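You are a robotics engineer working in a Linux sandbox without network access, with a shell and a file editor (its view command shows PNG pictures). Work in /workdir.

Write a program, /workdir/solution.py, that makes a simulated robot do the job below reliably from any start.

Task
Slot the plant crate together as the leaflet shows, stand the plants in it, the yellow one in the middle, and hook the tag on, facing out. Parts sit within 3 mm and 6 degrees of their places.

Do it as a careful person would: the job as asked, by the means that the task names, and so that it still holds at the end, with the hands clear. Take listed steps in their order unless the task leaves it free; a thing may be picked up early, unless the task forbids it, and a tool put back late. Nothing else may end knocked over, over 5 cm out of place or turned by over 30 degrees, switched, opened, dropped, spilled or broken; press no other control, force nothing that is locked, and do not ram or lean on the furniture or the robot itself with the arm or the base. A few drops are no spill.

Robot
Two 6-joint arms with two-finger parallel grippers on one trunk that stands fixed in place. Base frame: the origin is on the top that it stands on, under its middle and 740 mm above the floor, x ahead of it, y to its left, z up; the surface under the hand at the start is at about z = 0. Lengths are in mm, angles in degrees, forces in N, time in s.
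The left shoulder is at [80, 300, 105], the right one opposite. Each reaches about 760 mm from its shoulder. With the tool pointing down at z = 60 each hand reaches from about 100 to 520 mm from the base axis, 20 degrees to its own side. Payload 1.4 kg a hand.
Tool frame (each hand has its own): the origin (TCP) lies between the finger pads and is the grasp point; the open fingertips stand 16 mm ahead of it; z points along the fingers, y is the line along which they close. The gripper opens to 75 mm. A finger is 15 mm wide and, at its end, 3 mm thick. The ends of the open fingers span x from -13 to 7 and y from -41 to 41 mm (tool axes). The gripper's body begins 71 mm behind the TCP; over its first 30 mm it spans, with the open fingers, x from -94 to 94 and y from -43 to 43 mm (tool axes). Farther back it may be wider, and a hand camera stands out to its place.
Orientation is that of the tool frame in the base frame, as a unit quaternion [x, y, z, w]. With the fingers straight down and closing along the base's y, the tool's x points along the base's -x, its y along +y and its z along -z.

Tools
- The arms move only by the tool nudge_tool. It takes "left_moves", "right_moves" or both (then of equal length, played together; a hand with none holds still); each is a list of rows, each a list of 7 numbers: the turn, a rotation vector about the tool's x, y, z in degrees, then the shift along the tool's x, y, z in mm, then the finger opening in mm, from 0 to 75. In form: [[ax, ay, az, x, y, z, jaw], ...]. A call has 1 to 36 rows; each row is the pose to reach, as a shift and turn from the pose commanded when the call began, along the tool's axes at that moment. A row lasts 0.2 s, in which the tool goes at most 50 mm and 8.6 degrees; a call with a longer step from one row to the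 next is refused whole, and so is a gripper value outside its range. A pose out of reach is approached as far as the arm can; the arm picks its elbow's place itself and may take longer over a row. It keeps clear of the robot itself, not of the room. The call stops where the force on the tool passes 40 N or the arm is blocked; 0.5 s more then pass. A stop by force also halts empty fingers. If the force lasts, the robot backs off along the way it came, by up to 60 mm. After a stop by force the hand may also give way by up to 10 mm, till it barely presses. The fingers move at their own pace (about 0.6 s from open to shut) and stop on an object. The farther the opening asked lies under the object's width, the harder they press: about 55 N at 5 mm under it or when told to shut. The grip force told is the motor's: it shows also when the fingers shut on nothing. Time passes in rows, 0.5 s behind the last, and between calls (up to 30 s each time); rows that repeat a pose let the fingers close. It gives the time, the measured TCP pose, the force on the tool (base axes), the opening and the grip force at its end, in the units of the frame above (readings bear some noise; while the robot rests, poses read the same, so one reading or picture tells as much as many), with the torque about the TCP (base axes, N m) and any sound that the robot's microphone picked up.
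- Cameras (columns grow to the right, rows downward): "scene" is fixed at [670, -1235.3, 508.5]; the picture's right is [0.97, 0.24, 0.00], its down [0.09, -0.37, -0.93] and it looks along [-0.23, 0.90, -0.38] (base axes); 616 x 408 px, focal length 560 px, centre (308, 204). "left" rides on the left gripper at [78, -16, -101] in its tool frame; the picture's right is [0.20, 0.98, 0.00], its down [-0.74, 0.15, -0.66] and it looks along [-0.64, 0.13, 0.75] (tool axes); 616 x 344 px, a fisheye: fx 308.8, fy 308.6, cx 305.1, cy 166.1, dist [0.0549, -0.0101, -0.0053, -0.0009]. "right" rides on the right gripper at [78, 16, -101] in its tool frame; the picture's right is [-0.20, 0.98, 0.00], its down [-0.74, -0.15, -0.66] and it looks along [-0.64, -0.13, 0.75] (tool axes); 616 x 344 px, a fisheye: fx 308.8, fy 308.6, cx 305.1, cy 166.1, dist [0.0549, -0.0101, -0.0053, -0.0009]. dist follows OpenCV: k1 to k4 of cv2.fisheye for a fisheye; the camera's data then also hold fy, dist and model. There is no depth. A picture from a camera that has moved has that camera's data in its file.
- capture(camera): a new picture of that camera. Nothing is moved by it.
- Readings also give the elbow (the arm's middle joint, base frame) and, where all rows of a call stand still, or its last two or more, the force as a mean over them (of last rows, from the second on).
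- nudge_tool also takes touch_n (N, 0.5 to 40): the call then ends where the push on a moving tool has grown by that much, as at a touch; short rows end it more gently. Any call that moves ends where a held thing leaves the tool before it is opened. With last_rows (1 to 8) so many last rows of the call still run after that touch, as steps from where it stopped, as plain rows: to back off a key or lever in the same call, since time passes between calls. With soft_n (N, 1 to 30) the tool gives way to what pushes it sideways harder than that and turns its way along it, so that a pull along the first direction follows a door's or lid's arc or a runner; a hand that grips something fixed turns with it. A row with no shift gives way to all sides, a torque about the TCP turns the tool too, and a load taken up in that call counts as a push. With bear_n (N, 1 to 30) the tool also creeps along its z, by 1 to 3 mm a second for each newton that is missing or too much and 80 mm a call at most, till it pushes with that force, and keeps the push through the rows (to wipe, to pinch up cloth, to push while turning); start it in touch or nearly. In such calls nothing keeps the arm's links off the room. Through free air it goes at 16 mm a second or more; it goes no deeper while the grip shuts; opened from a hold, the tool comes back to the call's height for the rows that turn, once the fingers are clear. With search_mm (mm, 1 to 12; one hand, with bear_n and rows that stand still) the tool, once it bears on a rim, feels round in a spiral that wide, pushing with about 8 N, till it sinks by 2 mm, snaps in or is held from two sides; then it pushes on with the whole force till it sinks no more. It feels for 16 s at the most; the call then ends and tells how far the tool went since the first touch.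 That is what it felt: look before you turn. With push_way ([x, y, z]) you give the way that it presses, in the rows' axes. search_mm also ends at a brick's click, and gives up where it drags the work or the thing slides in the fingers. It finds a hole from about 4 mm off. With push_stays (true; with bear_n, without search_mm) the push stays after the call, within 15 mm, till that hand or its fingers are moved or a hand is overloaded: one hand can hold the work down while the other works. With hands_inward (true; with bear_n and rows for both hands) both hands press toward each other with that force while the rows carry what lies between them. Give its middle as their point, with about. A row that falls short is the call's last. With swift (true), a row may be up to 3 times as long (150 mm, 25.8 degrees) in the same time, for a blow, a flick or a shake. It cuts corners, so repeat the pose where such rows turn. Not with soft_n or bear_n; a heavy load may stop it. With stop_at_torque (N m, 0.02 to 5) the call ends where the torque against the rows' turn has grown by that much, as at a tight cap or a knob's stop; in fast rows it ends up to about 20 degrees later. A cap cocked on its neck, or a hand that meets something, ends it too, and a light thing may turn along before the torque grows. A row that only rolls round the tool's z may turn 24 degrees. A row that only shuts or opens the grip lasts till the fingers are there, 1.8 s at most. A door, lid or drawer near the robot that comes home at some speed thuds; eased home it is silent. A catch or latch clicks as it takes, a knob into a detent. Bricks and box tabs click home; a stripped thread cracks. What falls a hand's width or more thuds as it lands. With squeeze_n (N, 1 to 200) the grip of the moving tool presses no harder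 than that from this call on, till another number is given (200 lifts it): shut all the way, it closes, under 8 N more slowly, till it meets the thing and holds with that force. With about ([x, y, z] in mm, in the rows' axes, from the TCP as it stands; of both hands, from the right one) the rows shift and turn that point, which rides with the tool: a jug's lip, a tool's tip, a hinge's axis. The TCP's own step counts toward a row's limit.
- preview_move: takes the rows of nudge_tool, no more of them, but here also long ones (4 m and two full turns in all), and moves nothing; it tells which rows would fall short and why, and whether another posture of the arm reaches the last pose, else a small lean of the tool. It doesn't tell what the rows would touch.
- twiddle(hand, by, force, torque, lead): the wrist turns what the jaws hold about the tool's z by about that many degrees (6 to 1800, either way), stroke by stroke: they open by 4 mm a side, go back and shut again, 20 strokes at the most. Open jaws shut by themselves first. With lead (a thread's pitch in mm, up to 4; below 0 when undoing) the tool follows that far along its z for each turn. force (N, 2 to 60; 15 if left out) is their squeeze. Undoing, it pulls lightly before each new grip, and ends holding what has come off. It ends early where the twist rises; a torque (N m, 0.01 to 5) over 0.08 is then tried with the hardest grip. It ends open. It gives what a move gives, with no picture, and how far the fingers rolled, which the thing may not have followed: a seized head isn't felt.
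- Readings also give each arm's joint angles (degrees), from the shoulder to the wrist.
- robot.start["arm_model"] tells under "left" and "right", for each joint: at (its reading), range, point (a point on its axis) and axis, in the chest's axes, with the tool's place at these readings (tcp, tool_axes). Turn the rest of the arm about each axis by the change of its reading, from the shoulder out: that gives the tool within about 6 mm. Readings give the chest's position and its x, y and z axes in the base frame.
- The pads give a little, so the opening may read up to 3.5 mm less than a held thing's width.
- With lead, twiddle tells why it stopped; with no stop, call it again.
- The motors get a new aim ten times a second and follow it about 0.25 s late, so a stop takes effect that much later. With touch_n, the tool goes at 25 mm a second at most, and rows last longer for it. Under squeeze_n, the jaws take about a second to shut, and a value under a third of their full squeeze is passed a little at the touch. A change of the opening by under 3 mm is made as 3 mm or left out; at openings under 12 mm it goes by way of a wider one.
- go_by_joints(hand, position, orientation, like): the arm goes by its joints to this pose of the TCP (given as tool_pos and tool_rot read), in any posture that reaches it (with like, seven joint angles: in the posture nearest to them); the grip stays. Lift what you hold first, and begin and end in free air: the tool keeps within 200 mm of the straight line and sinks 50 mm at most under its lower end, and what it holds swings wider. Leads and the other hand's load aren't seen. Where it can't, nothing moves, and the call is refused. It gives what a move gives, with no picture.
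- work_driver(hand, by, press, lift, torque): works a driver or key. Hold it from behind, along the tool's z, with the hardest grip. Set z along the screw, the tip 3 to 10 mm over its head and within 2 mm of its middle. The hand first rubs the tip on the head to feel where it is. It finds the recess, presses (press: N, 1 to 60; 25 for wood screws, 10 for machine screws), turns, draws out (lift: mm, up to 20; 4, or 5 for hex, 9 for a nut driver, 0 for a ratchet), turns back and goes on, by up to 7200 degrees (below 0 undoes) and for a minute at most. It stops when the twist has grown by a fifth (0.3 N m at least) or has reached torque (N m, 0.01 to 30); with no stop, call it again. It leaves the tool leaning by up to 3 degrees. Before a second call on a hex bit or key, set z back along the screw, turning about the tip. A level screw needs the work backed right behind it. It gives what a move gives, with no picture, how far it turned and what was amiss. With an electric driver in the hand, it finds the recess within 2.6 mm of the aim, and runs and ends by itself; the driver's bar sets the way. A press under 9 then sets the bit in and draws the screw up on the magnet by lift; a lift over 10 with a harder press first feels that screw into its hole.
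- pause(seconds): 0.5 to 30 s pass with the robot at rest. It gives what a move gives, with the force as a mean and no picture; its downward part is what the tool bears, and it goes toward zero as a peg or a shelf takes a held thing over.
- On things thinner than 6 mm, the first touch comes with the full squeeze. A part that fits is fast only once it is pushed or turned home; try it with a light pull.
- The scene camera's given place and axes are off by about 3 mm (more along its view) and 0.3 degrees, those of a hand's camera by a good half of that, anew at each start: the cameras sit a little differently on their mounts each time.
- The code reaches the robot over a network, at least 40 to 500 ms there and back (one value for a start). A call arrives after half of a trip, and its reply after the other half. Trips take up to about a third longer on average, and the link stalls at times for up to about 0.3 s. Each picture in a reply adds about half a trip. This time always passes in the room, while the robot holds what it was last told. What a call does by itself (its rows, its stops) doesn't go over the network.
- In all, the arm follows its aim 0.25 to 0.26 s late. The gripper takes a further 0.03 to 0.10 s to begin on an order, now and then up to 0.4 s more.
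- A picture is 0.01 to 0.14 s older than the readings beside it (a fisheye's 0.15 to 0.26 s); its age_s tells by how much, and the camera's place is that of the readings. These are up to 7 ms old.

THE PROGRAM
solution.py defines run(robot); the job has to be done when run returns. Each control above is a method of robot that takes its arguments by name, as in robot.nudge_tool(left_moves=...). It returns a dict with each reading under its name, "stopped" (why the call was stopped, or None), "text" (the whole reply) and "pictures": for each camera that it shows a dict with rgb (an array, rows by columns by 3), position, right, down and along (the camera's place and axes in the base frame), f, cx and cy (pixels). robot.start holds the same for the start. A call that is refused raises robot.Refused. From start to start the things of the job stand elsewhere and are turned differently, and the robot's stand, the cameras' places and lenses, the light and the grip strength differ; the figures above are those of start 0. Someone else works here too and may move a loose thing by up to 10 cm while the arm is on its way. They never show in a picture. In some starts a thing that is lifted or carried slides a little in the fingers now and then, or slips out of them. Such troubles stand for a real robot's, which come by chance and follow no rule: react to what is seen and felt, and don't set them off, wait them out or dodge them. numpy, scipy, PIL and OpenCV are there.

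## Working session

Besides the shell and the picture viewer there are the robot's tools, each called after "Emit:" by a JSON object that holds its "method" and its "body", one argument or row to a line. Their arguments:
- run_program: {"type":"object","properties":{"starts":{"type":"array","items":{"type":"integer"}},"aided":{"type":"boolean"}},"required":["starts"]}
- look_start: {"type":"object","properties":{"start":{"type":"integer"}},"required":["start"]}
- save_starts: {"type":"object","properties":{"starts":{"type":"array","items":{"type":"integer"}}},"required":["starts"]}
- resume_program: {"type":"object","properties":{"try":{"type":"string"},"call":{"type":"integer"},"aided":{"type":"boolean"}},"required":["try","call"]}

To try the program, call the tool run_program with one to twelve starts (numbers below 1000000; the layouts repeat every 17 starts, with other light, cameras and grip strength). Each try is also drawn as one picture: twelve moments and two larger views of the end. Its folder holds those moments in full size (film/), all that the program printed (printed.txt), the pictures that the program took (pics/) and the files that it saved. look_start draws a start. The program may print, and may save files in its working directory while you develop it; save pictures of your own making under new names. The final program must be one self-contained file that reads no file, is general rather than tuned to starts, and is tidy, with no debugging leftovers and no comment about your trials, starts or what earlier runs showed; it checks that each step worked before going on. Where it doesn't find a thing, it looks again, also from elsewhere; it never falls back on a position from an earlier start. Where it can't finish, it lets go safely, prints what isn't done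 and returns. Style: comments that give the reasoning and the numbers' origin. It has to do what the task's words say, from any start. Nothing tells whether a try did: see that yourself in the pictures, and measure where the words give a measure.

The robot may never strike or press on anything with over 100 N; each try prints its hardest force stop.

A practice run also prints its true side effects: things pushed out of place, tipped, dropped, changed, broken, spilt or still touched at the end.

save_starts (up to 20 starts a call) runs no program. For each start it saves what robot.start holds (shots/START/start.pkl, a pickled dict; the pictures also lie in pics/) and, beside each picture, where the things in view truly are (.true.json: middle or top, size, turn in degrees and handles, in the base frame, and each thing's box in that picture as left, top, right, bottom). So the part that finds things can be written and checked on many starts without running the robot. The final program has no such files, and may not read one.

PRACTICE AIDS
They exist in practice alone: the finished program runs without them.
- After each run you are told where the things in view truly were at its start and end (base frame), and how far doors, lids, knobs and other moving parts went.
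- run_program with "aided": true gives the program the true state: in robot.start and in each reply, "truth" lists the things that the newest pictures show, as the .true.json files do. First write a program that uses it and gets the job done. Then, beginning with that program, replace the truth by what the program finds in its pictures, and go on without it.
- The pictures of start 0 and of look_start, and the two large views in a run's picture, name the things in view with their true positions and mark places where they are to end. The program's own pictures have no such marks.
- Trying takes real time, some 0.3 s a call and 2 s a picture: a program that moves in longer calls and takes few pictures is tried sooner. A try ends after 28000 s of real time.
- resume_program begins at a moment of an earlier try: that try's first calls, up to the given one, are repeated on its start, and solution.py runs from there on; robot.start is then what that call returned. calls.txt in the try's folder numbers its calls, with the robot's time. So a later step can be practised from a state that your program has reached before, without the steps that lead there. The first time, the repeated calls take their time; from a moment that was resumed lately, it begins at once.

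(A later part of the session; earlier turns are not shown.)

```bash
cd /workdir && cat src/a_shapes.py
```

```text
"""Slot the plant crate together, stand the plants in it and hook the tag on.

The right arm does all of it; the left one stays where it is, clear of the leaflet.
The joint readings are degrees off while the joinery has 0.75 mm of play, so every
fit is made by the hand camera: outlines of the kit's parts are matched to the
picture, and a Kalman filter keeps the arm's errors, the places of the things and
the seat of the held part in the fingers.  Lengths are in mm, angles in degrees.
"""
import collections
import contextlib
import copy
import functools
import itertools
from dataclasses import dataclass, replace

import cv2
import numpy as np
from scipy.linalg import block_diag
from scipy.optimize import least_squares
from scipy.spatial import ConvexHull, cKDTree
from scipy.spatial.transform import Rotation


class Retry(Exception):
    """The step at hand has to be planned anew."""


class Moved(Retry):
    """A thing is not where the map has it."""

    def __init__(self, thing):
        super().__init__('the %s is not where it was' % thing.name)
        self.thing = thing


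class GiveUp(Exception):
    """The job cannot be finished."""


# ---------------------------------------------------------------- poses (4 x 4)

inv = np.linalg.inv
norm = np.linalg.norm
UP = np.array([0., 0., 1.])


def pose(rotation=np.eye(3), position=(0, 0, 0)):
    position = np.asarray(position, float)
    T = np.zeros(np.broadcast_shapes(rotation.shape[:-2], position.shape[:-1]) + (4, 4))
    T[..., :3, :3], T[..., :3, 3], T[..., 3, 3] = rotation, position, 1
    return T


def turn(vector):
    vector = np.asarray(vector, float)
    matrices = Rotation.from_rotvec(vector.reshape(-1, 3), degrees=True).as_matrix()
    return matrices.reshape(vector.shape + (3,))


def turn_of(T):
    vectors = Rotation.from_matrix(T[..., :3, :3].reshape(-1, 3, 3)).as_rotvec(degrees=True)
    return vectors.reshape(T.shape[:-2] + (3,))


def twist(v):
    """Pose from a shift and a rotation vector."""
    return pose(turn(v[..., 3:]), v[..., :3])


def untwist(T):
    return np.concatenate([T[..., :3, 3], turn_of(T)], -1)


def flat(x=0., y=0., yaw=0., z=0.):
    return pose(turn([0, 0, yaw]), (x, y, z))


def yaw_of(T):
    return np.degrees(np.arctan2(T[1, 0], T[0, 0]))


def shifted(T, shift):
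    return pose(position=shift) @ T


def backed(T, distance):
    """The tool pose drawn back along its fingers."""
    return T @ flat(z=-distance)


def aim(position, heading, tilt):
    """Tool pose that closes level, its fingers tilted from straight down toward the heading."""
    return pose(turn([0, 0, heading]) @ turn([0, -tilt, 0]) @ np.diag([-1., 1, -1]), position)


def apply(T, points):
    return np.asarray(points) @ np.swapaxes(T[..., :3, :3], -1, -2) + T[..., None, :3, 3]


def unit(v):
    return v / (norm(v, axis=-1, keepdims=True) + 1e-12)


# ---------------------------------------------------------------- the kit
# All sizes were measured on the kit with the hand camera.

class Shape:
    """Edge samples to match in pictures, boxes that hide edges, and solids to keep clear of."""

    def __init__(self, is_round=False):
        self.points, self.tangents, self.bevels = np.zeros((3, 0, 3))
        self.line, self.weight = np.zeros(0, int), np.zeros(0)
        self.boxes, self.solids, self.is_round = [], [], is_round

    def add(self, points, tangents, weight=1., bevel=(0, 0, 0)):
        """The bevel leads from the axis of a rounded edge out to where a sharp one would be."""
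        self.points = np.vstack([self.points, points])
        self.tangents = np.vstack([self.tangents, tangents])
        self.bevels = np.vstack([self.bevels, np.tile(bevel, (len(points), 1))])
        self.line = np.r_[self.line, np.full(len(points), self.line.max(initial=0) + 1)]
        self.weight = np.r_[self.weight, np.full(len(points), weight)]

    def edge(self, a, b, weight=1., count=None, bevel=(0, 0, 0)):
        a, b = np.array(a, float), np.array(b, float)
        length = norm(b - a)
        count = count or max(3, round(length / (1.5 if length < 30 else 3)))
        end = min(1 / length, .2)  # corners are blurred in the picture
        along = end + (1 - 2 * end) * (np.arange(count) + .5) / count
        self.add(a + along[:, None] * (b - a), np.tile(unit(b - a), (count, 1)), weight, bevel)

    def loop(self, corners, z, weight=1., count=None):
        for a, b in zip(corners, np.roll(corners, -1, 0)):
            self.edge((*a, z), (*b, z), weight, count)

    def prism(self, corners, low, high, weight=1., count=None):
        self.loop(corners, low, weight, count)
        self.loop(corners, high, weight, count)
        for corner in corners:
            self.edge((*corner, low), (*corner, high), weight)

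    def arc(self, x, z, radius, first=0, last=354, count=60):
        a = np.radians(np.linspace(first, last, count))
        self.add(np.c_[x + radius * np.cos(a), radius * np.sin(a), np.full(count, z)],
                 np.c_[-np.sin(a), np.cos(a), np.zeros(count)])

    def box(self, x0, x1, y0, y1, z0, z1):
        self.boxes.append([[x0, y0, z0], [x1, y1, z1]])

    def solid(self, x, y, length, width, low, high, radius=0.):
        self.solids.append([x, y, (low + high) / 2, length / 2, width / 2, (high - low) / 2, radius])

    def block(self, x, y, length, width, low, high, weight=1.):
        self.prism(rectangle(x, y, length, width), low, high, weight)
        self.box(x - length / 2, x + length / 2, y - width / 2, y + width / 2, low, high)
        self.solid(x, y, length, width, low, high)

    def skin(self):
        """Points (x, y, z, radius) that stand for the shape while it is carried."""
        x, y, z, dx, dy, dz, radius = self.solids[0]
        if self.is_round:
            plan = [(radius * np.cos(a), radius * np.sin(a)) for a in np.arange(8) * np.pi / 4]
        else:
            plan = itertools.product(*(np.linspace(-half, half, 2 + int(half / 15)) for half in (dx, dy)))
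        return np.array([(x + a, y + b, z + c, 0) for a, b in plan for c in (-dz, 0, dz)])


def rectangle(x, y, length, width):
    return np.array([(-1, -1), (1, -1), (1, 1), (-1, 1)]) * (length / 2, width / 2) + (x, y)


FLOOR_TOP, BOARD_TOP = 20., 8.
MORTISES = [(112, 45, 180), (112, -45, 90), (-112, 45, -90), (-112, -45, 0)]  # x, y, post's yaw
POT_HOLES, POT_HOLE_BOTTOM = (-66, 66, 0), 8.
POST_HEIGHT, TENON, SLAT_HEIGHT = 58., 11., 50.
GROOVE_OFFSET = -2.5  # of a groove's middle from the post's, toward the outside of the crate
TAG_ON_STAND = flat(0, -100, 0, 48)


def floor_shape():
    s = Shape()
    s.block(0, 0, 252, 118, 0, FLOOR_TOP, .3)  # rounded and pale like the table: counts less
    for x, y, _ in MORTISES:
        s.loop(rectangle(x, y, 14.5, 14.5), FLOOR_TOP, count=8)
    for x in POT_HOLES:
        s.arc(x, FLOOR_TOP, 22)
    return s


def post_shape():
    """Origin in the middle of the shoulder; the grooves, 7.5 wide and 6 deep, open to +x and +y."""
    s = Shape()
    h, e, a, b = 11.9, 5.9, GROOVE_OFFSET - 3.75, GROOVE_OFFSET + 3.75
    s.prism(np.array([(-h, -h), (h, -h), (h, a), (e, a), (e, b), (h, b),
                      (h, h), (b, h), (b, e), (a, e), (a, h), (-h, h)]), 0, POST_HEIGHT, count=6)
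    for plan in (-h, h, -h, a), (-h, a, -h, h), (-h, e, -h, e), (b, h, b, h):
        s.box(*plan, 0, POST_HEIGHT)
    s.loop(rectangle(0, 0, 13, 13), -TENON, count=8)
    for corner in rectangle(0, 0, 13, 13):
        s.edge((*corner, -TENON), (*corner, 0))
    s.box(-6.5, 6.5, -6.5, 6.5, -TENON, 1)
    s.solid(0, 0, 24, 24, -TENON, POST_HEIGHT)
    return s


def slat_shape(length):
    """Origin in the middle of the lower edge; the long edges are rounded, the ends cut square."""
    s = Shape()
    x, r = length / 2, 1.3
    for side in -1, 1:
        for z, out in (0, -r), (SLAT_HEIGHT, r):
            s.edge((-x, 3 * side, z), (x, 3 * side, z), bevel=(0, r * side, out))
            s.edge((x * side, -2.5, z), (x * side, 2.5, z), count=6)
        for y in -3, 3:
            s.edge((x * side, y, r), (x * side, y, SLAT_HEIGHT - r))
    s.box(-x, x, -3, 3, 0, SLAT_HEIGHT)
    s.solid(0, 0, length, 6, 0, SLAT_HEIGHT)
    return s


@functools.cache
def pot_shape(far=200., high=150.):
    """Origin under the pot; the outline is the one seen from (-far, 0, high)."""
    s = Shape(is_round=True)
    # The flanks lie where the sight lines touch the cone and the band that tops it.
    cone, band = np.degrees(np.arccos(np.clip([-(19 + .145 * high) / far, -26.4 / far], -.95, .95)))
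    for side in 1, -1:
        s.edge(turn([0, 0, side * cone]) @ (19, 0, 0), turn([0, 0, side * cone]) @ (23.9, 0, 34), count=20)
        s.edge(turn([0, 0, side * band]) @ (26.4, 0, 38), turn([0, 0, side * band]) @ (26.4, 0, 50), count=6)
    s.arc(0, 0, 19, *((cone + 8, 352 - cone, 20) if high > -10 else (0, 351, 40)))
    s.arc(0, 38, 26.4, band + 5, 355 - band, 24)
    if high < 60:
        s.arc(0, 50, 26.4, band + 5, 355 - band, 24)
    else:  # from above the rim shows against the soil, and at its sides
        s.arc(0, 50, 23.3, 95, 265, 30)
        s.arc(0, 50, 26.4, 70, band, 6)
        s.arc(0, 50, 26.4, 360 - band, 290, 6)
        share = (38 - s.points[:, 2:]) / (high - s.points[:, 2:])
        under_band = norm((s.points + share * ((-far, 0, high) - s.points))[:, :2], axis=1) < 26.9
        s.weight[under_band & (s.points[:, 2] < 37)] = 0
    for top in 10, 24:
        s.box(0, 12, -16 - .145 * top, 16 + .145 * top, top - 9, 50)
    s.box(0, 12, -24, 24, 36, 49)
    s.box(-15, 15, -22, 22, 55, 90)  # the flowers
    s.solid(0, 0, 0, 0, 0, 91, 26.5)
    return s


def tag_shape():
    """Origin under the middle of the hook's bridge; the writing faces -y."""
    s = Shape()
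    s.loop(np.array([(-25, -7), (25, -7), (25, -4), (12, -4),
                     (12, 7), (-12, 7), (-12, -4), (-25, -4)]), 3, count=8)
    for y, width, low in (-5.5, 50, -31), (5.5, 24, -12):  # the plate and the hook's leg
        s.loop(rectangle(0, y, width, 3), low, count=8)
        for corner in rectangle(0, y, width, 3):
            s.edge((*corner, low), (*corner, 3))
        s.box(-width / 2, width / 2, y - 1.5, y + 1.5, low, 3)
    s.box(-12, 12, -7, 7, 0, 3)
    s.solid(0, 0, 50, 14, -31, 3)
    return s


POST_SOCKETS = [flat(x, -110, yaw, 20) for x, yaw in ((-78, 0), (-26, 90), (26, 90), (78, 0))]
LONG_HOLDERS = [flat(0, y, 0, BOARD_TOP) for y in (60, 120)]
END_HOLDERS = [flat(x, -20, 0, BOARD_TOP) for x in (-58, 58)]


def rack_shape():
    """The board that holds the timber."""
    s = Shape()
    s.block(0, 0, 240, 300, 0, BOARD_TOP, .4)
    s.block(0, -110, 210, 40, BOARD_TOP, 20, .5)
    for holders, length in (LONG_HOLDERS, 140), (END_HOLDERS, 50):
        for holder, side in itertools.product(holders, (-7.6, 7.6)):
            s.block(holder[0, 3], holder[1, 3] + side, length, 8.2, BOARD_TOP, 19.5, .3)
    return s


def tray_shape():
    """The board that holds the plants, with the tag's stand."""
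    s = Shape()
    s.block(0, 0, 240, 300, 0, BOARD_TOP, .4)
    s.block(*TAG_ON_STAND[:2, 3], 80, 6, BOARD_TOP, TAG_ON_STAND[2, 3])
    return s


@dataclass(eq=False)
class Grip:
    """One way of holding a part."""
    width: float    # between the fingers
    opening: float  # of the fingers on the way in
    release: float  # of the fingers when letting go
    squeeze: float  # N
    run_in: float   # the fingers are clear of the part this far back along the tool
    turns: list     # that leave the part looking the same
    choices: list   # (tool pose on the part, cost)
    lean: float = 0.   # the fingers may tip the part about its lower edge by this much as they shut
    brush: float = 0.  # so much of the fingertips may touch things

    def __post_init__(self):
        self.grasps, self.costs = (np.array(column) for column in zip(*self.choices))


@dataclass(eq=False)
class Kind:
    """How one kind of part is taken and fitted."""
    name: str
    shape: Shape
    grip: Grip
    lift: float   # the part is free of its holder this far up
    rims: tuple   # the part meets a rim of its seat this far above home
    foot: float   # height on the part of the face that meets the rim
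    play: tuple   # at the rim: along x, along y, and half the length that has to go in
    doubt: tuple  # how far the camera may misjudge x, y and yaw
    slack: tuple  # how far the part may stray in its seat: shift and turn


def choices(x, z, headings, tilts, best, extra=0.):
    """The camera sees most of the work at the best tilt, so others cost a little."""
    return [(aim((x, 0, z), h, t), abs(t - best) / 10 + extra) for h in headings for t in tilts]


def yaws(step):
    return [flat(yaw=yaw) for yaw in range(0, 360, step)]


POST = Kind('post', post_shape(),
            Grip(24, 44, 38, 200, 45, yaws(360), choices(0, 44, (0, 90, 180, 270), range(5, 50, 5), 15)),
            25, (TENON,), -TENON, (.75, .75, 0), (.6, .3, 0), (.6, .6, .1, .15, .15, 2))
# A holder lets a slat lean by 5 degrees.  A long one is taken so near its end that the camera sees that.
# The second grasps are for where the wrist barely reaches high enough to lift a slat over the posts.
LONG = Kind('long slat', slat_shape(210),
            Grip(6, 30, 22, 200, 35, yaws(180),
                 choices(-62, 42, (0,), range(0, 40, 5), 15) + choices(-62, 33, (0,), range(-30, 35, 10), 15, 30), 3.5),
            22, (POST_HEIGHT,), 0, (1, .75, 105), (.8, .3, .2), (.7, .6, .1, .7, .05, .25))
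END = Kind('end slat', slat_shape(76),
           Grip(6, 30, 20, 200, 40, yaws(180),
                choices(0, 42, (0,), range(5, 65, 5), 15) + choices(0, 33, (0,), range(30, 60, 5), 15, 30), 3.5),
           25, (POST_HEIGHT,), 0, (1, .75, 38), (.8, .3, .3), (.7, .6, .1, .7, .1, .6))
# A plant is taken by the band under its rim, and gently.  The farthest ones need the fingertips,
# and so flat a hand that it has to stay high to clear the board.
POT = Kind('plant', pot_shape(),
           Grip(53, 75, 62, 10, 70, yaws(15),
                [(backed(aim((-3, 0, 55 - t / 9 + high), 0, t), short), abs(t - 20) / 10 + short + 4 * high)
                 for t in (*range(10, 50, 5), *range(50, 66, 3))
                 for short, high in ((0, 0), (6, 0), (10, 0), (6, 4), (10, 4))[:2 if t < 59 else 5]]),
           25, (12,), 0, (2.5, 2.5, 0), (1, 1, 0), (1.5, 1.5, .3, .7, .7, .01))
# The tag is held by the fingertips, as one of them has to pass between the slat and the flowers.
TAG = Kind('tag', tag_shape(),
           Grip(14, 34, 20, 15, 35, yaws(360),
                [(backed(T, 8) @ flat(x=x), cost + x / 2) for x in (0, 5)
                 for T, cost in choices(0, 0, (0, 180), np.arange(20, 56, 2.5), 25)]),
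           42, (31, 12), -12, (2, 1, 12), (.5, .5, .5), (1.5, .7, .2, 1.5, .3, 1.5))
# The bare floor is slid by the wall between its middle hole and its side, the fingertips 9 mm down.
BY_THE_WALL = Grip(38, 56, 56, 200, 30, yaws(360),
                   [(backed(T @ flat(y=y), 16), cost) for y in (-40, 40)
                    for T, cost in choices(0, 11, (0, 180), range(10, 40, 5), 20)])


class Piece:
    """A shape and its pose on the thing that bears it."""

    def __init__(self, shape, at=np.eye(4), kind=None):
        self.shape, self.kind = shape, kind
        self.settle(at)

    def settle(self, at):
        self.at = self.rest = at

    @property
    def lies(self):
        return self.at[2, 2] < .7

    def likely(self):
        """Where it was seen last, but standing as gravity makes it."""
        stray = inv(self.rest) @ self.at
        return self.rest @ flat(*np.clip(stray[:2, 3], -3, 3), yaw_of(stray))


class Thing:
    """Pieces that stand level and move together; slot is their place in the filter's state."""

    def __init__(self, name, slot, pieces):
        self.name, self.slot, self.pieces = name, slot, pieces
        self.z, self.known = 0., False

    def of(self, kind):
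        return [p for p in self.pieces if p.kind is kind]

    @property
    def ample(self):
        """So many edge samples tell the thing from a chance match."""
        return 40 if self.pieces[0].kind else 100
```

```bash
cd /workdir && cat src/b_vision.py
```

```text
# ---------------------------------------------------------------- pictures

# The hand camera on the tool, from the robot's description; the filter finds the rest.
CAMERA = pose(Rotation.from_matrix([[-.203, -.7405, -.643], [.979, -.1535, -.133],
                                    [0, -.655, .754]]).as_matrix(), (77.6, 16, -101.1))
# Corners of a finger in the tool frame; y counts outward from its pad.
FINGER = np.array([(4, 0, 16.5), (-4, 0, 16.5), (4, 2, 16.5), (3, 9, -7.5), (-17, 0, -3),
                   (3, 25, -46), (-45, 1, -35), (4, 25, -68), (4, 0, -68), (-60, 1, -55)], float)
SIGHT = unit(np.array([-.45, -.05, .89]))  # from the camera past the fingertips, in tool axes
DIRECTIONS = 8  # edge directions told apart in a search


class View:
    """One picture of the hand camera, with the gripper masked out."""

    def __init__(self, picture, opening):
        axes = np.array([picture['right'], picture['down'], picture['along']], float).T
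        self.read_pose = pose(Rotation.from_matrix(axes).as_matrix(), picture['position'])
        self.focal = np.array([picture['f'], picture['fy']])
        self.centre = np.array([picture['cx'], picture['cy']])
        self.lens = np.r_[np.asarray(picture['dist'])[::-1], 1]
        self.rgb = np.ascontiguousarray(picture['rgb'])
        self.image = cv2.GaussianBlur(self.rgb.astype(np.float32), (0, 0), .6)
        self.size = np.array(self.rgb.shape[1::-1])
        self.maps = {}
        free = np.ones(self.rgb.shape[:2], np.uint8)
        fingers = [(FINGER + (0, opening / 2, 0)) * (1, side, 1) for side in (-1, 1)]
        solids = [f[part] for f in fingers for part in (np.r_[0:5], np.r_[0, 3:10])]
        solids.append([(x, y, z) for x in (8, -60) for y in (-55, 55) for z in (-64, -90)])
        for corners in solids:
            outline = self.project(apply(inv(CAMERA), corners)).astype(np.int32)
            cv2.fillConvexPoly(free, cv2.convexHull(outline), 0)
        self.free = cv2.erode(free, np.ones((11, 11), np.uint8))

    def without(self, bodies):
        """The same picture with these bodies (shape, pose in the camera frame) masked out too."""
        view = copy.copy(self)
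        view.free, view.maps = self.free.copy(), {}
        for shape, T in bodies:
            outline = self.project(apply(T, shape.skin()[:, :3])).astype(np.int32)
            cv2.fillConvexPoly(view.free, cv2.convexHull(outline), 0)
        return view

    def bend(self, angle):
        return angle * np.polyval(self.lens, angle * angle)

    def project(self, points):
        r = np.hypot(points[..., 0], points[..., 1]) + 1e-9
        angle = np.minimum(np.arctan2(r, points[..., 2]), 1.5)
        return self.centre + self.focal * points[..., :2] * (self.bend(angle) / r)[..., None]

    def rays(self, pixels):
        d = (pixels - self.centre) / self.focal
        table = np.linspace(0, 1.4, 300)
        angle = np.interp(norm(d, axis=-1, keepdims=True), self.bend(table), table)
        return np.concatenate([unit(d) * np.sin(angle), np.cos(angle)], -1)

    def cells(self, pixels, before_fingers=False):
        """Row, column and whether the room shows there."""
        inside = ((pixels > 3) & (pixels < self.size - 4)).all(-1)
        column, row = np.moveaxis(np.clip(np.rint(pixels).astype(int), 0, self.size - 1), -1, 0)
        return row, column, inside & ((self.free[row, column] > 0) | before_fingers)

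    def edge_maps(self, blur):
        """How much each pixel looks like an edge in each direction, 0 to 1, spread by blur pixels."""
        if blur not in self.maps:
            image = np.sqrt(self.image + 8) * 2  # evens out the grain between dark and bright
            gx, gy = cv2.Sobel(image, cv2.CV_32F, 1, 0), cv2.Sobel(image, cv2.CV_32F, 0, 1)
            angles = np.arange(DIRECTIONS) * np.pi / DIRECTIONS
            across = np.array([contrast(gy * np.cos(a) - gx * np.sin(a)) for a in angles], np.float32)
            maps = np.clip((across - 2 * np.roll(across, DIRECTIONS // 2, 0)) / 6, 0, 1) * self.free
            square = np.ones((2 * blur + 1,) * 2, np.uint8)
            self.maps[blur] = np.array([cv2.GaussianBlur(cv2.dilate(m, square), (0, 0), .6 * blur)
                                        for m in maps])
        return self.maps[blur]

    def direction(self, points, tangents):
        d = self.project(points + tangents) - self.project(points)
        return np.rint(np.arctan2(d[..., 1], d[..., 0]) / np.pi * DIRECTIONS).astype(int) % DIRECTIONS


def contrast(step):
    """Size of a step in red, green and blue; a change of hue counts double."""
    return np.sqrt(step.mean(-1) ** 2 + 4 * step.var(-1))


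def facing(shape, T):
    """The shape and its pose T in the camera frame; a pot's outline is the one seen from there."""
    if not shape.is_round:
        return shape, T
    x, y, z = inv(T)[:3, 3]
    return (pot_shape(max(10, round(np.hypot(x, y), -1)), round(z, -1)),
            T @ flat(yaw=np.degrees(np.arctan2(-y, -x))))


def hidden(points, bodies):
    """Whether the sight line to each point (camera frame) passes through a box of the bodies."""
    result = np.zeros(len(points), bool)
    for shape, T in bodies:
        back = inv(T)
        ray = points @ back[:3, :3].T
        ray[np.abs(ray) < 1e-9] = 1e-9
        boxes = np.array(shape.boxes, float) + [[.05], [-.05]] - back[:3, 3]
        a, b = boxes[:, 0] / ray[:, None], boxes[:, 1] / ray[:, None]
        enter, leave = np.minimum(a, b).max(2), np.maximum(a, b).min(2)
        result |= ((enter < leave) & (enter < 1) & (leave > 0)).any(1)
    return result


class Samples:
    """The edge samples of the bodies (shape, pose in the camera frame) that the picture can show."""

    def __init__(self, view, bodies, others):
        count = len(bodies)
        bodies = [facing(shape, T) for shape, T in bodies + others]
        points = np.vstack([apply(T, s.points) for s, T in bodies])
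        tangents = np.vstack([s.tangents @ T[:3, :3].T for s, T in bodies])
        bevels = np.vstack([s.bevels @ T[:3, :3].T for s, T in bodies])
        owner = np.concatenate([np.full(len(s.line), i) for i, (s, _) in enumerate(bodies)])
        line = np.concatenate([s.line for s, _ in bodies]) + 1000 * owner
        weight = np.concatenate([s.weight for s, _ in bodies])
        pixels = view.project(points)
        along = view.project(points + .5 * tangents) - pixels
        end_on = norm(along, axis=1) * norm(points, axis=1) < .1 * view.focal[0]
        before_fingers = apply(CAMERA, points)[:, 0] > 6.5
        k = np.flatnonzero(view.cells(pixels, before_fingers)[2] & (points[:, 2] > 5) & ~end_on & (weight > 0))
        k = k[~hidden(points[k], bodies)]
        # A rounded edge shows inside the sharp one as an outline, and hardly at all as a crease.
        across = unit(np.cross(points, tangents))
        out, radius = (across * bevels).sum(1), norm(bevels, axis=1) / np.sqrt(2)
        points = points - (np.sign(out) * np.maximum(np.abs(out) - radius, 0))[:, None] * across
        pixels, weight = view.project(points), np.where(np.abs(out) < radius, .15, weight)
        # Two edges that run side by side under 2.5 pixels apart blur into one: leave both out.
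        a, b = k[cKDTree(pixels[k]).query_pairs(6, output_type='ndarray')].T
        along, apart = unit(along), pixels[a] - pixels[b]
        gap = np.abs(apart[:, 0] * along[a, 1] - apart[:, 1] * along[a, 0])
        clash = (line[a] != line[b]) & (np.abs((along[a] * along[b]).sum(1)) > .9) & (gap > .4) & (gap < 2.5)
        k = np.setdiff1d(k[owner[k] < count], np.r_[a[clash], b[clash]])
        self.points, self.tangents, self.pixels, self.along = points[k], tangents[k], pixels[k], along[k]
        self.owner, self.line, self.weight = owner[k], line[k], weight[k]


def find_edges(view, samples, reach):
    """For each sample: its normal, how far along it the picture has an edge, and how strong."""
    pixels, along, line = samples.pixels, samples.along, samples.line
    normal = along[:, ::-1] * (-1, 1)
    s = np.arange(-reach - 1, reach + 1.01, .5)
    grid = (pixels[:, None, None] + s[:, None, None] * normal[:, None, None]
            + np.array([-1, 0, 1])[:, None] * along[:, None, None])
    grid = grid.reshape(len(pixels), -1, 2).astype(np.float32)
    profile = cv2.remap(view.image, grid, None, cv2.INTER_CUBIC, borderMode=cv2.BORDER_REPLICATE)
    profile = profile.reshape(len(pixels), len(s), 3, 3).mean(2)
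    step, s = profile[:, 2:] - profile[:, :-2], s[1:-1]
    total, count = step.copy(), np.ones((len(pixels), 1, 1))
    for j in 1, 2:  # neighbours on the same edge vote together, against the wood's grain
        same = ((line[j:] == line[:-j]) & (norm(pixels[j:] - pixels[:-j], axis=1) < 9))[:, None, None]
        total[j:] += step[:-j] * same
        total[:-j] += step[j:] * same
        count[j:] += same
        count[:-j] += same
    size = contrast(total / count) * 8 / np.sqrt(np.abs(profile.mean((1, 2))) + 8)[:, None]
    peak = (size[:, 1:-1] >= size[:, :-2]) & (size[:, 1:-1] > size[:, 2:])
    score = np.where(peak, np.sqrt(size[:, 1:-1]) * np.exp(-.5 * (s[1:-1] / (.6 * reach)) ** 2), 0)
    i, j = np.arange(len(pixels)), score.argmax(1) + 1
    before, top, after = size[i, j - 1], size[i, j], size[i, j + 1]
    offset = s[j] + .25 * (before - after) / np.minimum(before - 2 * top + after, -1e-6)
    return normal, np.clip(offset, -reach - 1, reach + 1), np.where(score.max(1) > 0, top, 0)


@dataclass
class Match:
    T: np.ndarray            # pose in the camera frame
    covariance: np.ndarray   # of a twist in its own axes
    places: np.ndarray       # of the pieces on it
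    samples: Samples
    found: np.ndarray        # which samples lie on an edge of the picture
    surprise: float = 0.     # squared distance from the expected pose, in units of its spread

    @property
    def seen(self):
        return self.samples.weight.sum()

    @property
    def share(self):
        return (self.samples.weight * self.found).sum() / (self.seen + 5)

    @property
    def evidence(self):
        """Edges found less edges missed: unlike the share, it tells a grooved face from a plain one."""
        return self.seen * (self.share - .6)


def posed(pieces, T):
    return [(p.shape, T @ p.at) for p in pieces]


def fit(view, pieces, expected, spread, others, T):
    """Pull the outline, starting at T, onto the picture's edges, against a prior pose of that covariance.

    The first piece is rigid; each of the others may stray on it by the slack of its seat.
    """
    likely = np.array([p.likely() for p in pieces])
    places, loose = likely.copy(), np.arange(1, len(pieces))
    prior = block_diag(inv(spread), *(np.diag(np.power(p.kind.slack, -2.)) for p in pieces[1:]))
    for reach in 7, 4, 3, 2, 2:
        samples = Samples(view, [(p.shape, T @ at) for p, at in zip(pieces, places)], others)
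        if len(samples.line) < 12:
            return Match(T, spread, places, samples, np.zeros(len(samples.line), bool))
        normal, offset, strength = find_edges(view, samples, reach)
        target = samples.pixels + normal * offset[:, None]
        trust = samples.weight * np.clip((strength - 1) / 5, 0, 1)
        local = apply(inv(T @ places)[samples.owner], samples.points[:, None])
        for _ in range(3):
            frames = (T @ places)[samples.owner]
            points = apply(frames, local)[:, 0]
            pixels = view.project(points)
            miss = ((target - pixels) * normal).sum(1)
            slope = 10 * ((view.project(points + .1 * np.eye(3)[:, None]) - pixels) * normal).sum(2).T
            whole, own = slope @ T[:3, :3], (slope[:, None] @ frames[:, :3, :3])[:, 0]
            own = np.c_[own, np.radians(np.cross(local[:, 0], own))]
            J = np.hstack([whole, np.radians(np.cross(apply(inv(T), points), whole))]
                          + [own * (samples.owner == i)[:, None] for i in loose])
            weighted = J.T * trust / (1 + (4 * miss / reach) ** 2) ** 2
            covariance = inv(weighted @ J + prior)
            strain = untwist(np.vstack([[inv(expected) @ T], (inv(likely) @ places)[1:]])).ravel()
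            step = twist((covariance @ (weighted @ miss - prior @ strain)).reshape(-1, 6))
            T, places[1:] = T @ step[0], places[1:] @ step[1:]
    allowed = .6 + .35 * view.focal[0] / norm(points, axis=1)  # pixels, and the outline's 0.35 mm
    return Match(T, covariance[:6, :6], places, samples, (np.abs(miss) < allowed) & (strength > 2.5))


def likely_poses(view, samples, expected, spread, rng, count=3):
    """The best few of many poses drawn from the prior, scored on the blurred edge maps."""
    k = rng.choice(len(samples.line), 150, p=samples.weight / samples.weight.sum())
    direction = view.direction(samples.points[k], samples.tangents[k])
    poses = expected @ twist(1.6 * rng.normal(size=(4000, 6)) @ np.linalg.cholesky(spread).T)
    pixels = view.project(apply(poses @ inv(expected), samples.points[k]))
    row, column, shows = view.cells(pixels)
    score = np.where(shows, view.edge_maps(2)[direction, row, column], .25).mean(1)
    best = []
    for _ in range(count):
        i = score.argmax()
        best.append(poses[i])
        score[np.abs(pixels[:, :15] - pixels[i, :15]).mean((1, 2)) < 2.5] = -1
    return best


def track(view, pieces, expected, spread, others, rng):
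    """Fit from the expected pose and, unless that is plainly right, from other likely ones."""
    def surprise(match):
        jump = untwist(inv(expected) @ match.T)
        return jump @ inv(spread) @ jump

    matches = [fit(view, pieces, expected, spread, others, expected)]
    if matches[0].share < .8:
        samples = Samples(view, posed(pieces, expected), others)
        if len(samples.line) >= 12:
            matches += [fit(view, pieces, expected, spread, others, start)
                        for start in likely_poses(view, samples, expected, spread, rng)]
    match = max(matches, key=lambda m: m.share - .005 * surprise(m) + .02 * (m is matches[0]))
    match.surprise = surprise(match)
    return match
```

```bash
cd /workdir && cat src/c_arm.py
```

```text
# ---------------------------------------------------------------- the arm

JOINTS = [0, 1, 3, 4, 5, 6]  # the third of the seven readings belongs to no joint


class Arm:
    """Kinematics of the right arm; every method also takes stacks of joint angles or poses."""

    def __init__(self, start):
        model = start['arm_model']['right']
        chest = pose(np.array(start['chest axes'], float).T, start['chest position'])
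        self.at, self.range = np.array(model['at'])[JOINTS], np.array(model['range'])[JOINTS]
        self.points = apply(chest, np.array(model['point'])[JOINTS])
        self.axes = unit(np.array(model['axis'])[JOINTS] @ chest[:3, :3].T)
        self.cross = np.array([np.cross(np.eye(3), axis) for axis in self.axes])
        self.tool = chest @ pose(Rotation.from_matrix(np.array(model['tool_axes']).T).as_matrix(), model['tcp'])
        self.base = self.points[0] * (1, 1, 0)

    def links(self, q):
        a = np.radians(q - self.at)[..., None, None]
        R = np.eye(3) + np.sin(a) * self.cross + (1 - np.cos(a)) * (self.cross @ self.cross)
        M = pose(R, self.points - (R @ self.points[..., None])[..., 0])
        for i in range(1, 6):
            M[..., i, :, :] = M[..., i - 1, :, :] @ M[..., i, :, :]
        return M

    def forward(self, q):
        return self.links(q)[..., 5, :, :] @ self.tool

    def inverse(self, T, q=None):
        """Joint angles, elbow up, by damped least squares; NaN where the arm is too short."""
        if q is None:
            wrist = (T @ (-45, 0, -165, 1))[..., :3] - self.base  # where the last two axes meet
            bearing = np.degrees(np.arctan2(wrist[..., 1], wrist[..., 0]))
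            roll = (bearing - np.degrees(np.arctan2(-T[..., 0, 1], T[..., 1, 1])) + 180) % 360 - 180
            q = np.stack(np.broadcast_arrays(bearing, 10, 95, 55, 90, roll), -1)
        q = np.broadcast_to(q, T.shape[:-2] + (6,))
        for _ in range(30):
            M = self.links(q)
            tool = M[..., 5, :, :] @ self.tool
            error = np.concatenate([(T - tool)[..., :3, 3], 200 * np.radians(turn_of(T @ inv(tool)))], -1)
            if np.abs(error).max() < .01:
                break
            axes = (M[..., :3, :3] @ self.axes[..., None])[..., 0]
            points = (M[..., :3, :3] @ self.points[..., None])[..., 0] + M[..., :3, 3]
            J = np.concatenate([np.cross(axes, tool[..., None, :3, 3] - points), 200 * axes], -1)
            damped = J @ np.swapaxes(J, -1, -2) + 10 * np.eye(6)
            step = np.degrees(np.linalg.solve(damped, J @ error[..., None]))[..., 0]
            q = q + step / np.maximum(1, np.abs(step).max(-1, keepdims=True) / 25)
        return np.where(np.abs(error).max(-1, keepdims=True) < .1, q, np.nan)

    def room(self, q):
        """Degrees left to the nearest joint limit; for the elbow, each 2 mm left to stretch count as one."""
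        stretch = q[..., 2] * np.abs(q[..., 2]) / 100 - 2
        limits = np.minimum(q - self.range[:, 0], self.range[:, 1] - q).min(-1)
        return np.nan_to_num(np.minimum(limits, stretch), nan=-90)

    def bearing(self, point):
        x, y = (point - self.base)[:2]
        return np.degrees(np.arctan2(y, x))

    def around(self, bearing, radius, z):
        return self.base + turn([0, 0, bearing]) @ (radius, 0, z)


class Belief:
    """Kalman filter over everything that the readings get wrong or do not tell."""
    OFFSET = slice(0, 6)   # true minus read joint angles; drifts slowly with the posture
    SLOP = slice(6, 12)    # backlash and reading noise; new after every move
    MOUNT = slice(12, 18)  # the camera on its bracket
    GRIP = slice(18, 24)   # the held part in the fingers, in tool axes
    THINGS = 24            # then x, y and yaw of each thing

    def __init__(self, arm, q, things):
        self.arm, self.q, self.grasp = arm, q, np.eye(4)
        self.x = np.zeros(self.THINGS + 3 * things)
        self.P = np.eye(len(self.x))
        # The first joint's offset only turns the whole map, so it can stay near zero.
        self.reset(self.OFFSET, 0, (.2, 1.5, 1.5, 2.5, 3, 3))
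        self.reset(self.MOUNT, 0, (1.3, 1.3, 1.8, .15, .15, .15))
        self.moved(q)

    def reset(self, slot, value, spread):
        self.x[slot], self.P[slot, :], self.P[:, slot] = value, 0, 0
        self.loosen(slot, spread)

    def loosen(self, slot, spread):
        self.P[slot, slot] += np.diag(np.square(spread))

    def moved(self, q):
        way = np.abs(q - self.q)
        self.loosen(self.OFFSET, np.sqrt(np.r_[.0005 * way[0], np.full(5, .0025 * way[1:].sum())]))
        self.reset(self.SLOP, 0, (.15, .1, .1, .15, .15, .15))
        self.q = q

    @property
    def offset(self):
        return self.x[self.OFFSET]

    def tool(self, x=None):
        x = self.x if x is None else x
        return self.arm.forward(self.q + x[..., self.OFFSET] + x[..., self.SLOP])

    def camera(self, x=None):
        x = self.x if x is None else x
        return self.tool(x) @ CAMERA @ twist(x[..., self.MOUNT])

    def in_hand(self, x=None):
        x = self.x if x is None else x
        return twist(x[..., self.GRIP]) @ self.grasp

    def place(self, thing, x=None):
        s = (self.x if x is None else x)[..., thing.slot]
        return pose(turn(s[..., 2:] * UP), s * (1, 1, 0) + thing.z * UP)

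    def expect(self, where):
        """Pose in the camera frame of what lies at where(x), its slope in x, and its covariance."""
        states = self.x + .01 * np.vstack([np.zeros(len(self.x)), np.eye(len(self.x))])
        T = inv(self.camera(states)) @ where(states)
        slope = untwist(inv(T[0]) @ T[1:]).T / .01
        return T[0], slope, slope @ self.P @ slope.T + np.diag(np.square([.05] * 3 + [.03] * 3))

    def update(self, expected, slope, spread, match):
        gain = self.P @ slope.T @ inv(spread)
        self.x = self.x + gain @ untwist(inv(expected) @ match.T)
        self.P = self.P - gain @ (spread - match.covariance) @ gain.T
        self.P = (self.P + self.P.T) / 2


class Hand:
    """Moves the right hand.  Poses given to it are true ones; the command is kept in read terms."""
    # Enough to take up the friction and backlash of the joints that a descent leaves still.
    # Sideways, the swings of the first and the fifth joint nearly cancel at the fingers.
    DITHER = np.array([-.9, 0, 0, 0, -1.5, -1.5])

    def __init__(self, robot, things):
        self.robot, self.arm = robot, Arm(robot.start)
        self.belief = Belief(self.arm, self.arm.at, things)
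        self.note(robot.start)
        self.command, self.jaw = self.belief.q, self.width
        self.lag = np.zeros(6)  # command minus joint angles at the end of an eased approach
        self.shunned = []  # poses that have led to trouble

    def note(self, reply):
        read = pose(Rotation.from_quat(reply['right_tool_rot']).as_matrix(), reply['right_tool_pos'])
        self.belief.moved(self.refined(read, np.array(reply['right_joint angles'])[JOINTS]))
        self.width = reply['right_width']

    def refined(self, read, q):
        """Poses are read more finely than joint angles."""
        better = self.arm.inverse(read, q)
        return q if np.isnan(better).any() else better

    def look(self):
        """A picture is older than its readings, so it only counts once the soft arm has stopped swinging."""
        for _ in range(4):
            view = View(self.robot.capture(camera='right')['pictures']['right'], self.width)
            before, self.belief.q = self.belief.q, self.refined(view.read_pose @ inv(CAMERA), self.belief.q)
            if norm((self.arm.forward(self.belief.q) - self.arm.forward(before))[:3, 3]) < 1.3:
                break
            self.note(self.robot.pause(seconds=1))
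        return view

    def joints(self, T):
        """Readings at which the tool truly is at T."""
        q = self.arm.inverse(T) - self.belief.offset
        if np.isnan(q).any():
            self.balk(T.reshape(-1, 4, 4)[-1], 'a pose is out of reach')
        return q

    def balk(self, T, why):
        self.shunned.append(T)
        raise Retry(why)

    def play(self, path, jaw=None, **options):
        """One row for each set of joint angles, and one more so that the arm is at rest for a picture."""
        goal = self.arm.forward(path[-1] + self.belief.offset)
        if (self.arm.room(np.array(path)) < -2).any():
            self.balk(goal, 'a pose is out of reach')
        self.jaw = self.jaw if jaw is None else jaw
        path = list(path) + [path[-1]]
        for first in range(0, len(path), 36):
            part = np.array(path[first:first + 36])
            steps = untwist(inv(self.arm.forward(self.command)) @ self.arm.forward(part))
            rows = np.c_[steps[:, 3:], steps[:, :3], np.full(len(part), self.jaw)]
            try:
                reply = self.robot.nudge_tool(right_moves=rows.tolist(), **options)
            except self.robot.Refused as why:
                self.balk(goal, 'a move was refused: %s' % why)
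            self.note(reply)
            if reply['stopped'] or 'out of reach' in reply['text']:
                self.command = self.belief.q  # the command stays about where the tool got to
                if 'left the tool' in reply['text']:
                    raise Retry('a part has slipped')
                self.balk(goal, reply['stopped'] or 'a row fell short')
            self.command = part[-1]

    def rows(self, knots, pace=35.):
        """Joint angles along straight runs from the command through the knots, pace mm a row at most."""
        path, last = [], self.command
        for knot in knots:
            fine = self.arm.forward(np.linspace(last, knot, 21))
            steps = untwist(inv(fine[:-1]) @ fine[1:])
            count = 20 * max(norm(steps[:, :3], axis=1).max() / pace, norm(steps[:, 3:], axis=1).max() / 7.5)
            path += list(np.linspace(last, knot, int(count) + 2)[1:])
            last = knot
        return path

    def slide(self, shift, pace=8., **options):
        """Straight on by a true shift, whatever the command is ahead of the tool."""
        T = self.arm.forward(self.command + self.belief.offset)
        count = int(norm(shift) / pace) + 1
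        self.play(self.joints(shifted(T, np.linspace(0, shift, count + 1)[1:])), **options)

    def line(self, T, away):
        """Joint angles from T + away to T; slow at the end, or the stretched arm swings by a centimetre."""
        far = norm(away)
        distances = np.r_[np.arange(far, 14, -7), np.arange(min(14, far), 0, -2), 0]
        return self.joints(shifted(T, distances[:, None] * unit(away)))

    def straight(self, T, rest=0):
        """To T, which is turned much as the tool is, and stay there for so many rows."""
        line = self.line(T, (self.arm.forward(self.command + self.belief.offset) - T)[:3, 3])
        self.play(self.rows(line) + rest * [line[-1]])

    def ease(self, T, away, lead=()):
        """Come in straight from T + away, each joint from the same side every time.

        The joints stick and slip by over a millimetre in small moves, but such an approach
        ends at the same lag behind the command to about 0.3 mm, and the lag can be learnt.
        """
        line = self.line(T, away) + self.lag
        swing = [line[0] + share * self.DITHER for share in (0, 1, 1, .66, .33)]
        self.play(self.rows([*lead, line[0]], 20) + swing + list(line))

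    def learn(self, reached, gain=1.):
        """Take the lag from the true pose in which the last eased approach ended."""
        self.lag = np.clip(self.lag + gain * (self.command - self.joints(reached) - self.lag), -2, 2)

    def set_jaw(self, opening, **options):
        self.play([self.command] * 2, opening, **options)

    def relax(self):
        """Take the spring out of the soft joints, so that nothing jumps when the fingers open."""
        self.play(self.rows([self.belief.q], 8))


# ---------------------------------------------------------------- keeping clear

# Points on a finger (x, y outward from the pad, z, radius), then the body, camera and wrist.
FINGER_SKIN = np.array([(x, y, z, 1) for z, plan in {
    15: ((5, 1), (-6, 1)), 0: ((5, 1), (4, 6), (-15, 1)), -15: ((5, 1), (4, 12), (-27, 1)),
    -30: ((5, 1), (4, 18), (-20, 10), (-41, 1)), -46: ((4, 1), (4, 25), (-30, 14), (-64, 2)),
    -60: ((4, 25), (-45, 18), (-90, 4))}.items() for x, y in plan]
    + [(0, 3, 0, 3), (-2, 6, -15, 6), (-4, 9, -30, 9), (-8, 12, -46, 12)])  # balls inside, so no slat fits between
BODY_SKIN = np.array([(x, y, -86, 15) for x in (-10, -45, -80) for y in (-28, 28)]
                     + [(88, 18, -113, 24), (45, 10, -122, 12), (-45, 0, -125, 38), (-45, 0, -165, 42)], float)
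# Solids (x, y, z, half sizes, radius): the arm's own column and shoulder, with the margin that the robot
# keeps from them, then the trunk's foot, neck and leaning pole.
TRUNK = [(60, -300, 75, 0, 0, 75, 64), (60, -300, 175, 0, 0, 25, 45), (5, 0, 22, 0, 0, 23, 50),
         (5, 0, 75, 0, 0, 30, 30)] + [(-20 * i, 0, 100 + 55 * i, 0, 0, 28, 28) for i in range(1, 6)]
CRUISE = 92.  # the lowest point of hand and load travels this high: over the posts, which are 78
OVER_PLANTS = 106.  # and this high among the plants, which stand 99 high on their board
CRAMPED = 35.  # the cost of a pose in which the hand has 2 mm of air on two sides
HOPELESS = 4 * CRAMPED
OWN_ROOM = 400.  # the hand starts within this radius of its base, so nothing tall stands there


def skin(opening, load=None):
    finger = FINGER_SKIN + (0, opening / 2, 0, 0)
    return np.vstack([finger, finger * (1, -1, 1, 1), BODY_SKIN] + ([] if load is None else [load]))


def lowest(T, points):
    return (apply(T, points[:, :3])[..., 2] - points[:, 3]).min(-1)


class Space:
    """The solids on the table, inside a fence round the work: the leaflet stands just outside it."""

    def __init__(self, hand, bodies, without=()):
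        self.arm = arm = hand.arm
        self.offset, self.shunned = hand.belief.offset, hand.shunned
        self.solids = [(np.eye(4), np.array(s, float)) for s in TRUNK]
        corners = [arm.around(a, OWN_ROOM, 0) for a in range(0, 360, 10)]
        for piece, T in bodies:
            corners += list(apply(T, piece.shape.skin()[:, :3]))
            if piece not in without:
                self.solids += [(inv(T), np.array(s)) for s in piece.shape.solids]
        self.fence = ConvexHull(np.array(corners)[:, :2]).equations

    def beyond(self, points):
        """How far the points lie outside the fence."""
        return (points[..., :2] @ self.fence[:, :2].T + self.fence[:, 2]).max(-1)

    def gaps(self, T, points, ground=0.):
        """Distance of the hand at the poses T from each solid, from the fence and from the ground."""
        P, radius = apply(T, points[:, :3]).astype(np.float32), points[:, 3].astype(np.float32)
        gaps = []
        for back, s in self.solids:
            d = np.abs(apply(back.astype(np.float32), P) - s[:3].astype(np.float32)) - s[3:6].astype(np.float32)
            side = np.hypot(*np.maximum(d[..., :2], 0).T).T + np.minimum(d[..., :2].max(-1), 0) - s[6]
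            gap = np.hypot(np.maximum(side, 0), np.maximum(d[..., 2], 0)) + np.minimum(np.maximum(side, d[..., 2]), 0)
            gaps.append((gap - radius).min(-1))
        # The leaflet leans back, so the fence may do so too.
        gaps.append((25 - self.beyond(P) + .25 * P[..., 2] - radius).min(-1))
        gaps.append((P[..., 2] - radius).min(-1) - ground)
        return np.stack(gaps, -1)

    def cost(self, T, points):
        """How cramped the poses T are, for the hand and for the joints; infinite where they fail."""
        room = self.arm.room(self.arm.inverse(T) - self.offset)
        cost = np.full(room.shape, np.inf)
        able = room > 0
        if able.any():
            room, gaps = room[able], self.gaps(T[able], points)
            # The solids are a little too large, so a slight overlap may yet pass.  The cost rises steeply
            # before a pose fails, so that the one chosen still works when the map has shifted a little.
            least = gaps.min(-1)
            cost[able] = (np.maximum(15 - room, 0) ** 2 / 10 + (np.maximum(12 - gaps, 0) ** 2).sum(-1) / 10
                          + 25 * np.maximum(4 - room, 0) + np.where(least < -3, np.inf, 15 * np.maximum(2 - least, 0)))
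            for bad in self.shunned:
                cost[able] += 25 * np.exp(-((untwist(inv(bad) @ T[able]) / np.repeat((50, 10), 3)) ** 2).sum(-1))
        return cost

    def above(self, T, points, height):
        """The nearest pose at that height; the wrist may only get there leaning outward, drawn in or unwound."""
        if lowest(T, points) >= height and self.arm.room(self.arm.inverse(T) - self.offset) > 2.5:
            return T
        bearing = self.arm.bearing(T[:3, 3])
        out, unwind = turn([0, 0, bearing]), turn_of(aim((0, 0, 0), bearing, 20) @ inv(T))
        ways = np.array(list(itertools.product(range(0, 35, 5), (0, 20, 45, 80, 130, 200), (0, 22))))
        best = np.inf, None
        for share in 0, .15, .3, .6, 1:
            poses = pose(turn(-ways[:, :1] * out[:, 1]) @ turn(share * unwind) @ T[:3, :3],
                         T[:3, 3] - ways[:, 1:2] * out[:, 0])
            poses[:, 2, 3] += np.maximum(height - lowest(poses, points), 0) + ways[:, 2]
            cost = self.cost(poses, points) + ways @ (.3, .08, .08)
            if cost.min() < best[0]:
                best = cost.min(), poses[cost.argmin()]
            if best[0] < 2 * CRAMPED:
                break
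        if best[1] is None:
            raise Retry('no way up to cruising height')
        return best[1]

    def route(self, start, end, points, rng, ground=0.):
        """Knots of a way in joint space: straight if that is clear, else the best of random detours."""
        ends = self.arm.forward(np.array([start, end]) + self.offset)
        tight = self.gaps(ends, points, ground)
        share = np.linspace(0, 1, 9)[1:, None]

        def cost(vias):
            knots = np.concatenate([np.tile(start, (len(vias), 1, 1)), vias, np.tile(end, (len(vias), 1, 1))], 1)
            q = (knots[:, :-1, None] * (1 - share) + knots[:, 1:, None] * share).reshape(len(vias), -1, 6)
            T = self.arm.forward(q + self.offset)
            # 18 mm of air are wanted, less only near an end that is tighter itself.
            distance = norm(T[..., None, :3, 3] - ends[:, :3, 3], axis=-1)[..., None]
            wanted = np.minimum(18, (tight - 2 + .1 * distance).min(-2))
            short = np.maximum(wanted - self.gaps(T, points, ground), 0).max(-1)
            strain = (short ** 2).mean(1) + 10 * (np.maximum(1.5 - self.arm.room(q), 0) ** 2).mean(1)
            swing = norm(np.diff(knots, axis=1), axis=2).sum(1)
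            length = distance[:, 0, 0, 0] + norm(np.diff(T[..., :3, 3], axis=1), axis=2).sum(1)
            return strain, strain + .01 * swing + .02 * length

        best = np.linspace(start, end, 4)[1:3]
        strain, least = cost(best[None])
        if strain[0] < .3:
            return [end]
        size = min(norm(end - start) / 40 + .3, 1.5) * np.array([5, 10, 10, 10, 8, 10])
        for scale in 1, 1, .7, .5, .3, .2:
            common = rng.normal(size=(24, 1, 6))
            vias = best + scale * size * (.8 * common + .6 * rng.normal(size=(24, 2, 6)))
            total = cost(vias)[1]
            if total.min() < least:
                best, least = vias[total.argmin()], total.min()
        return [*best, end]
```

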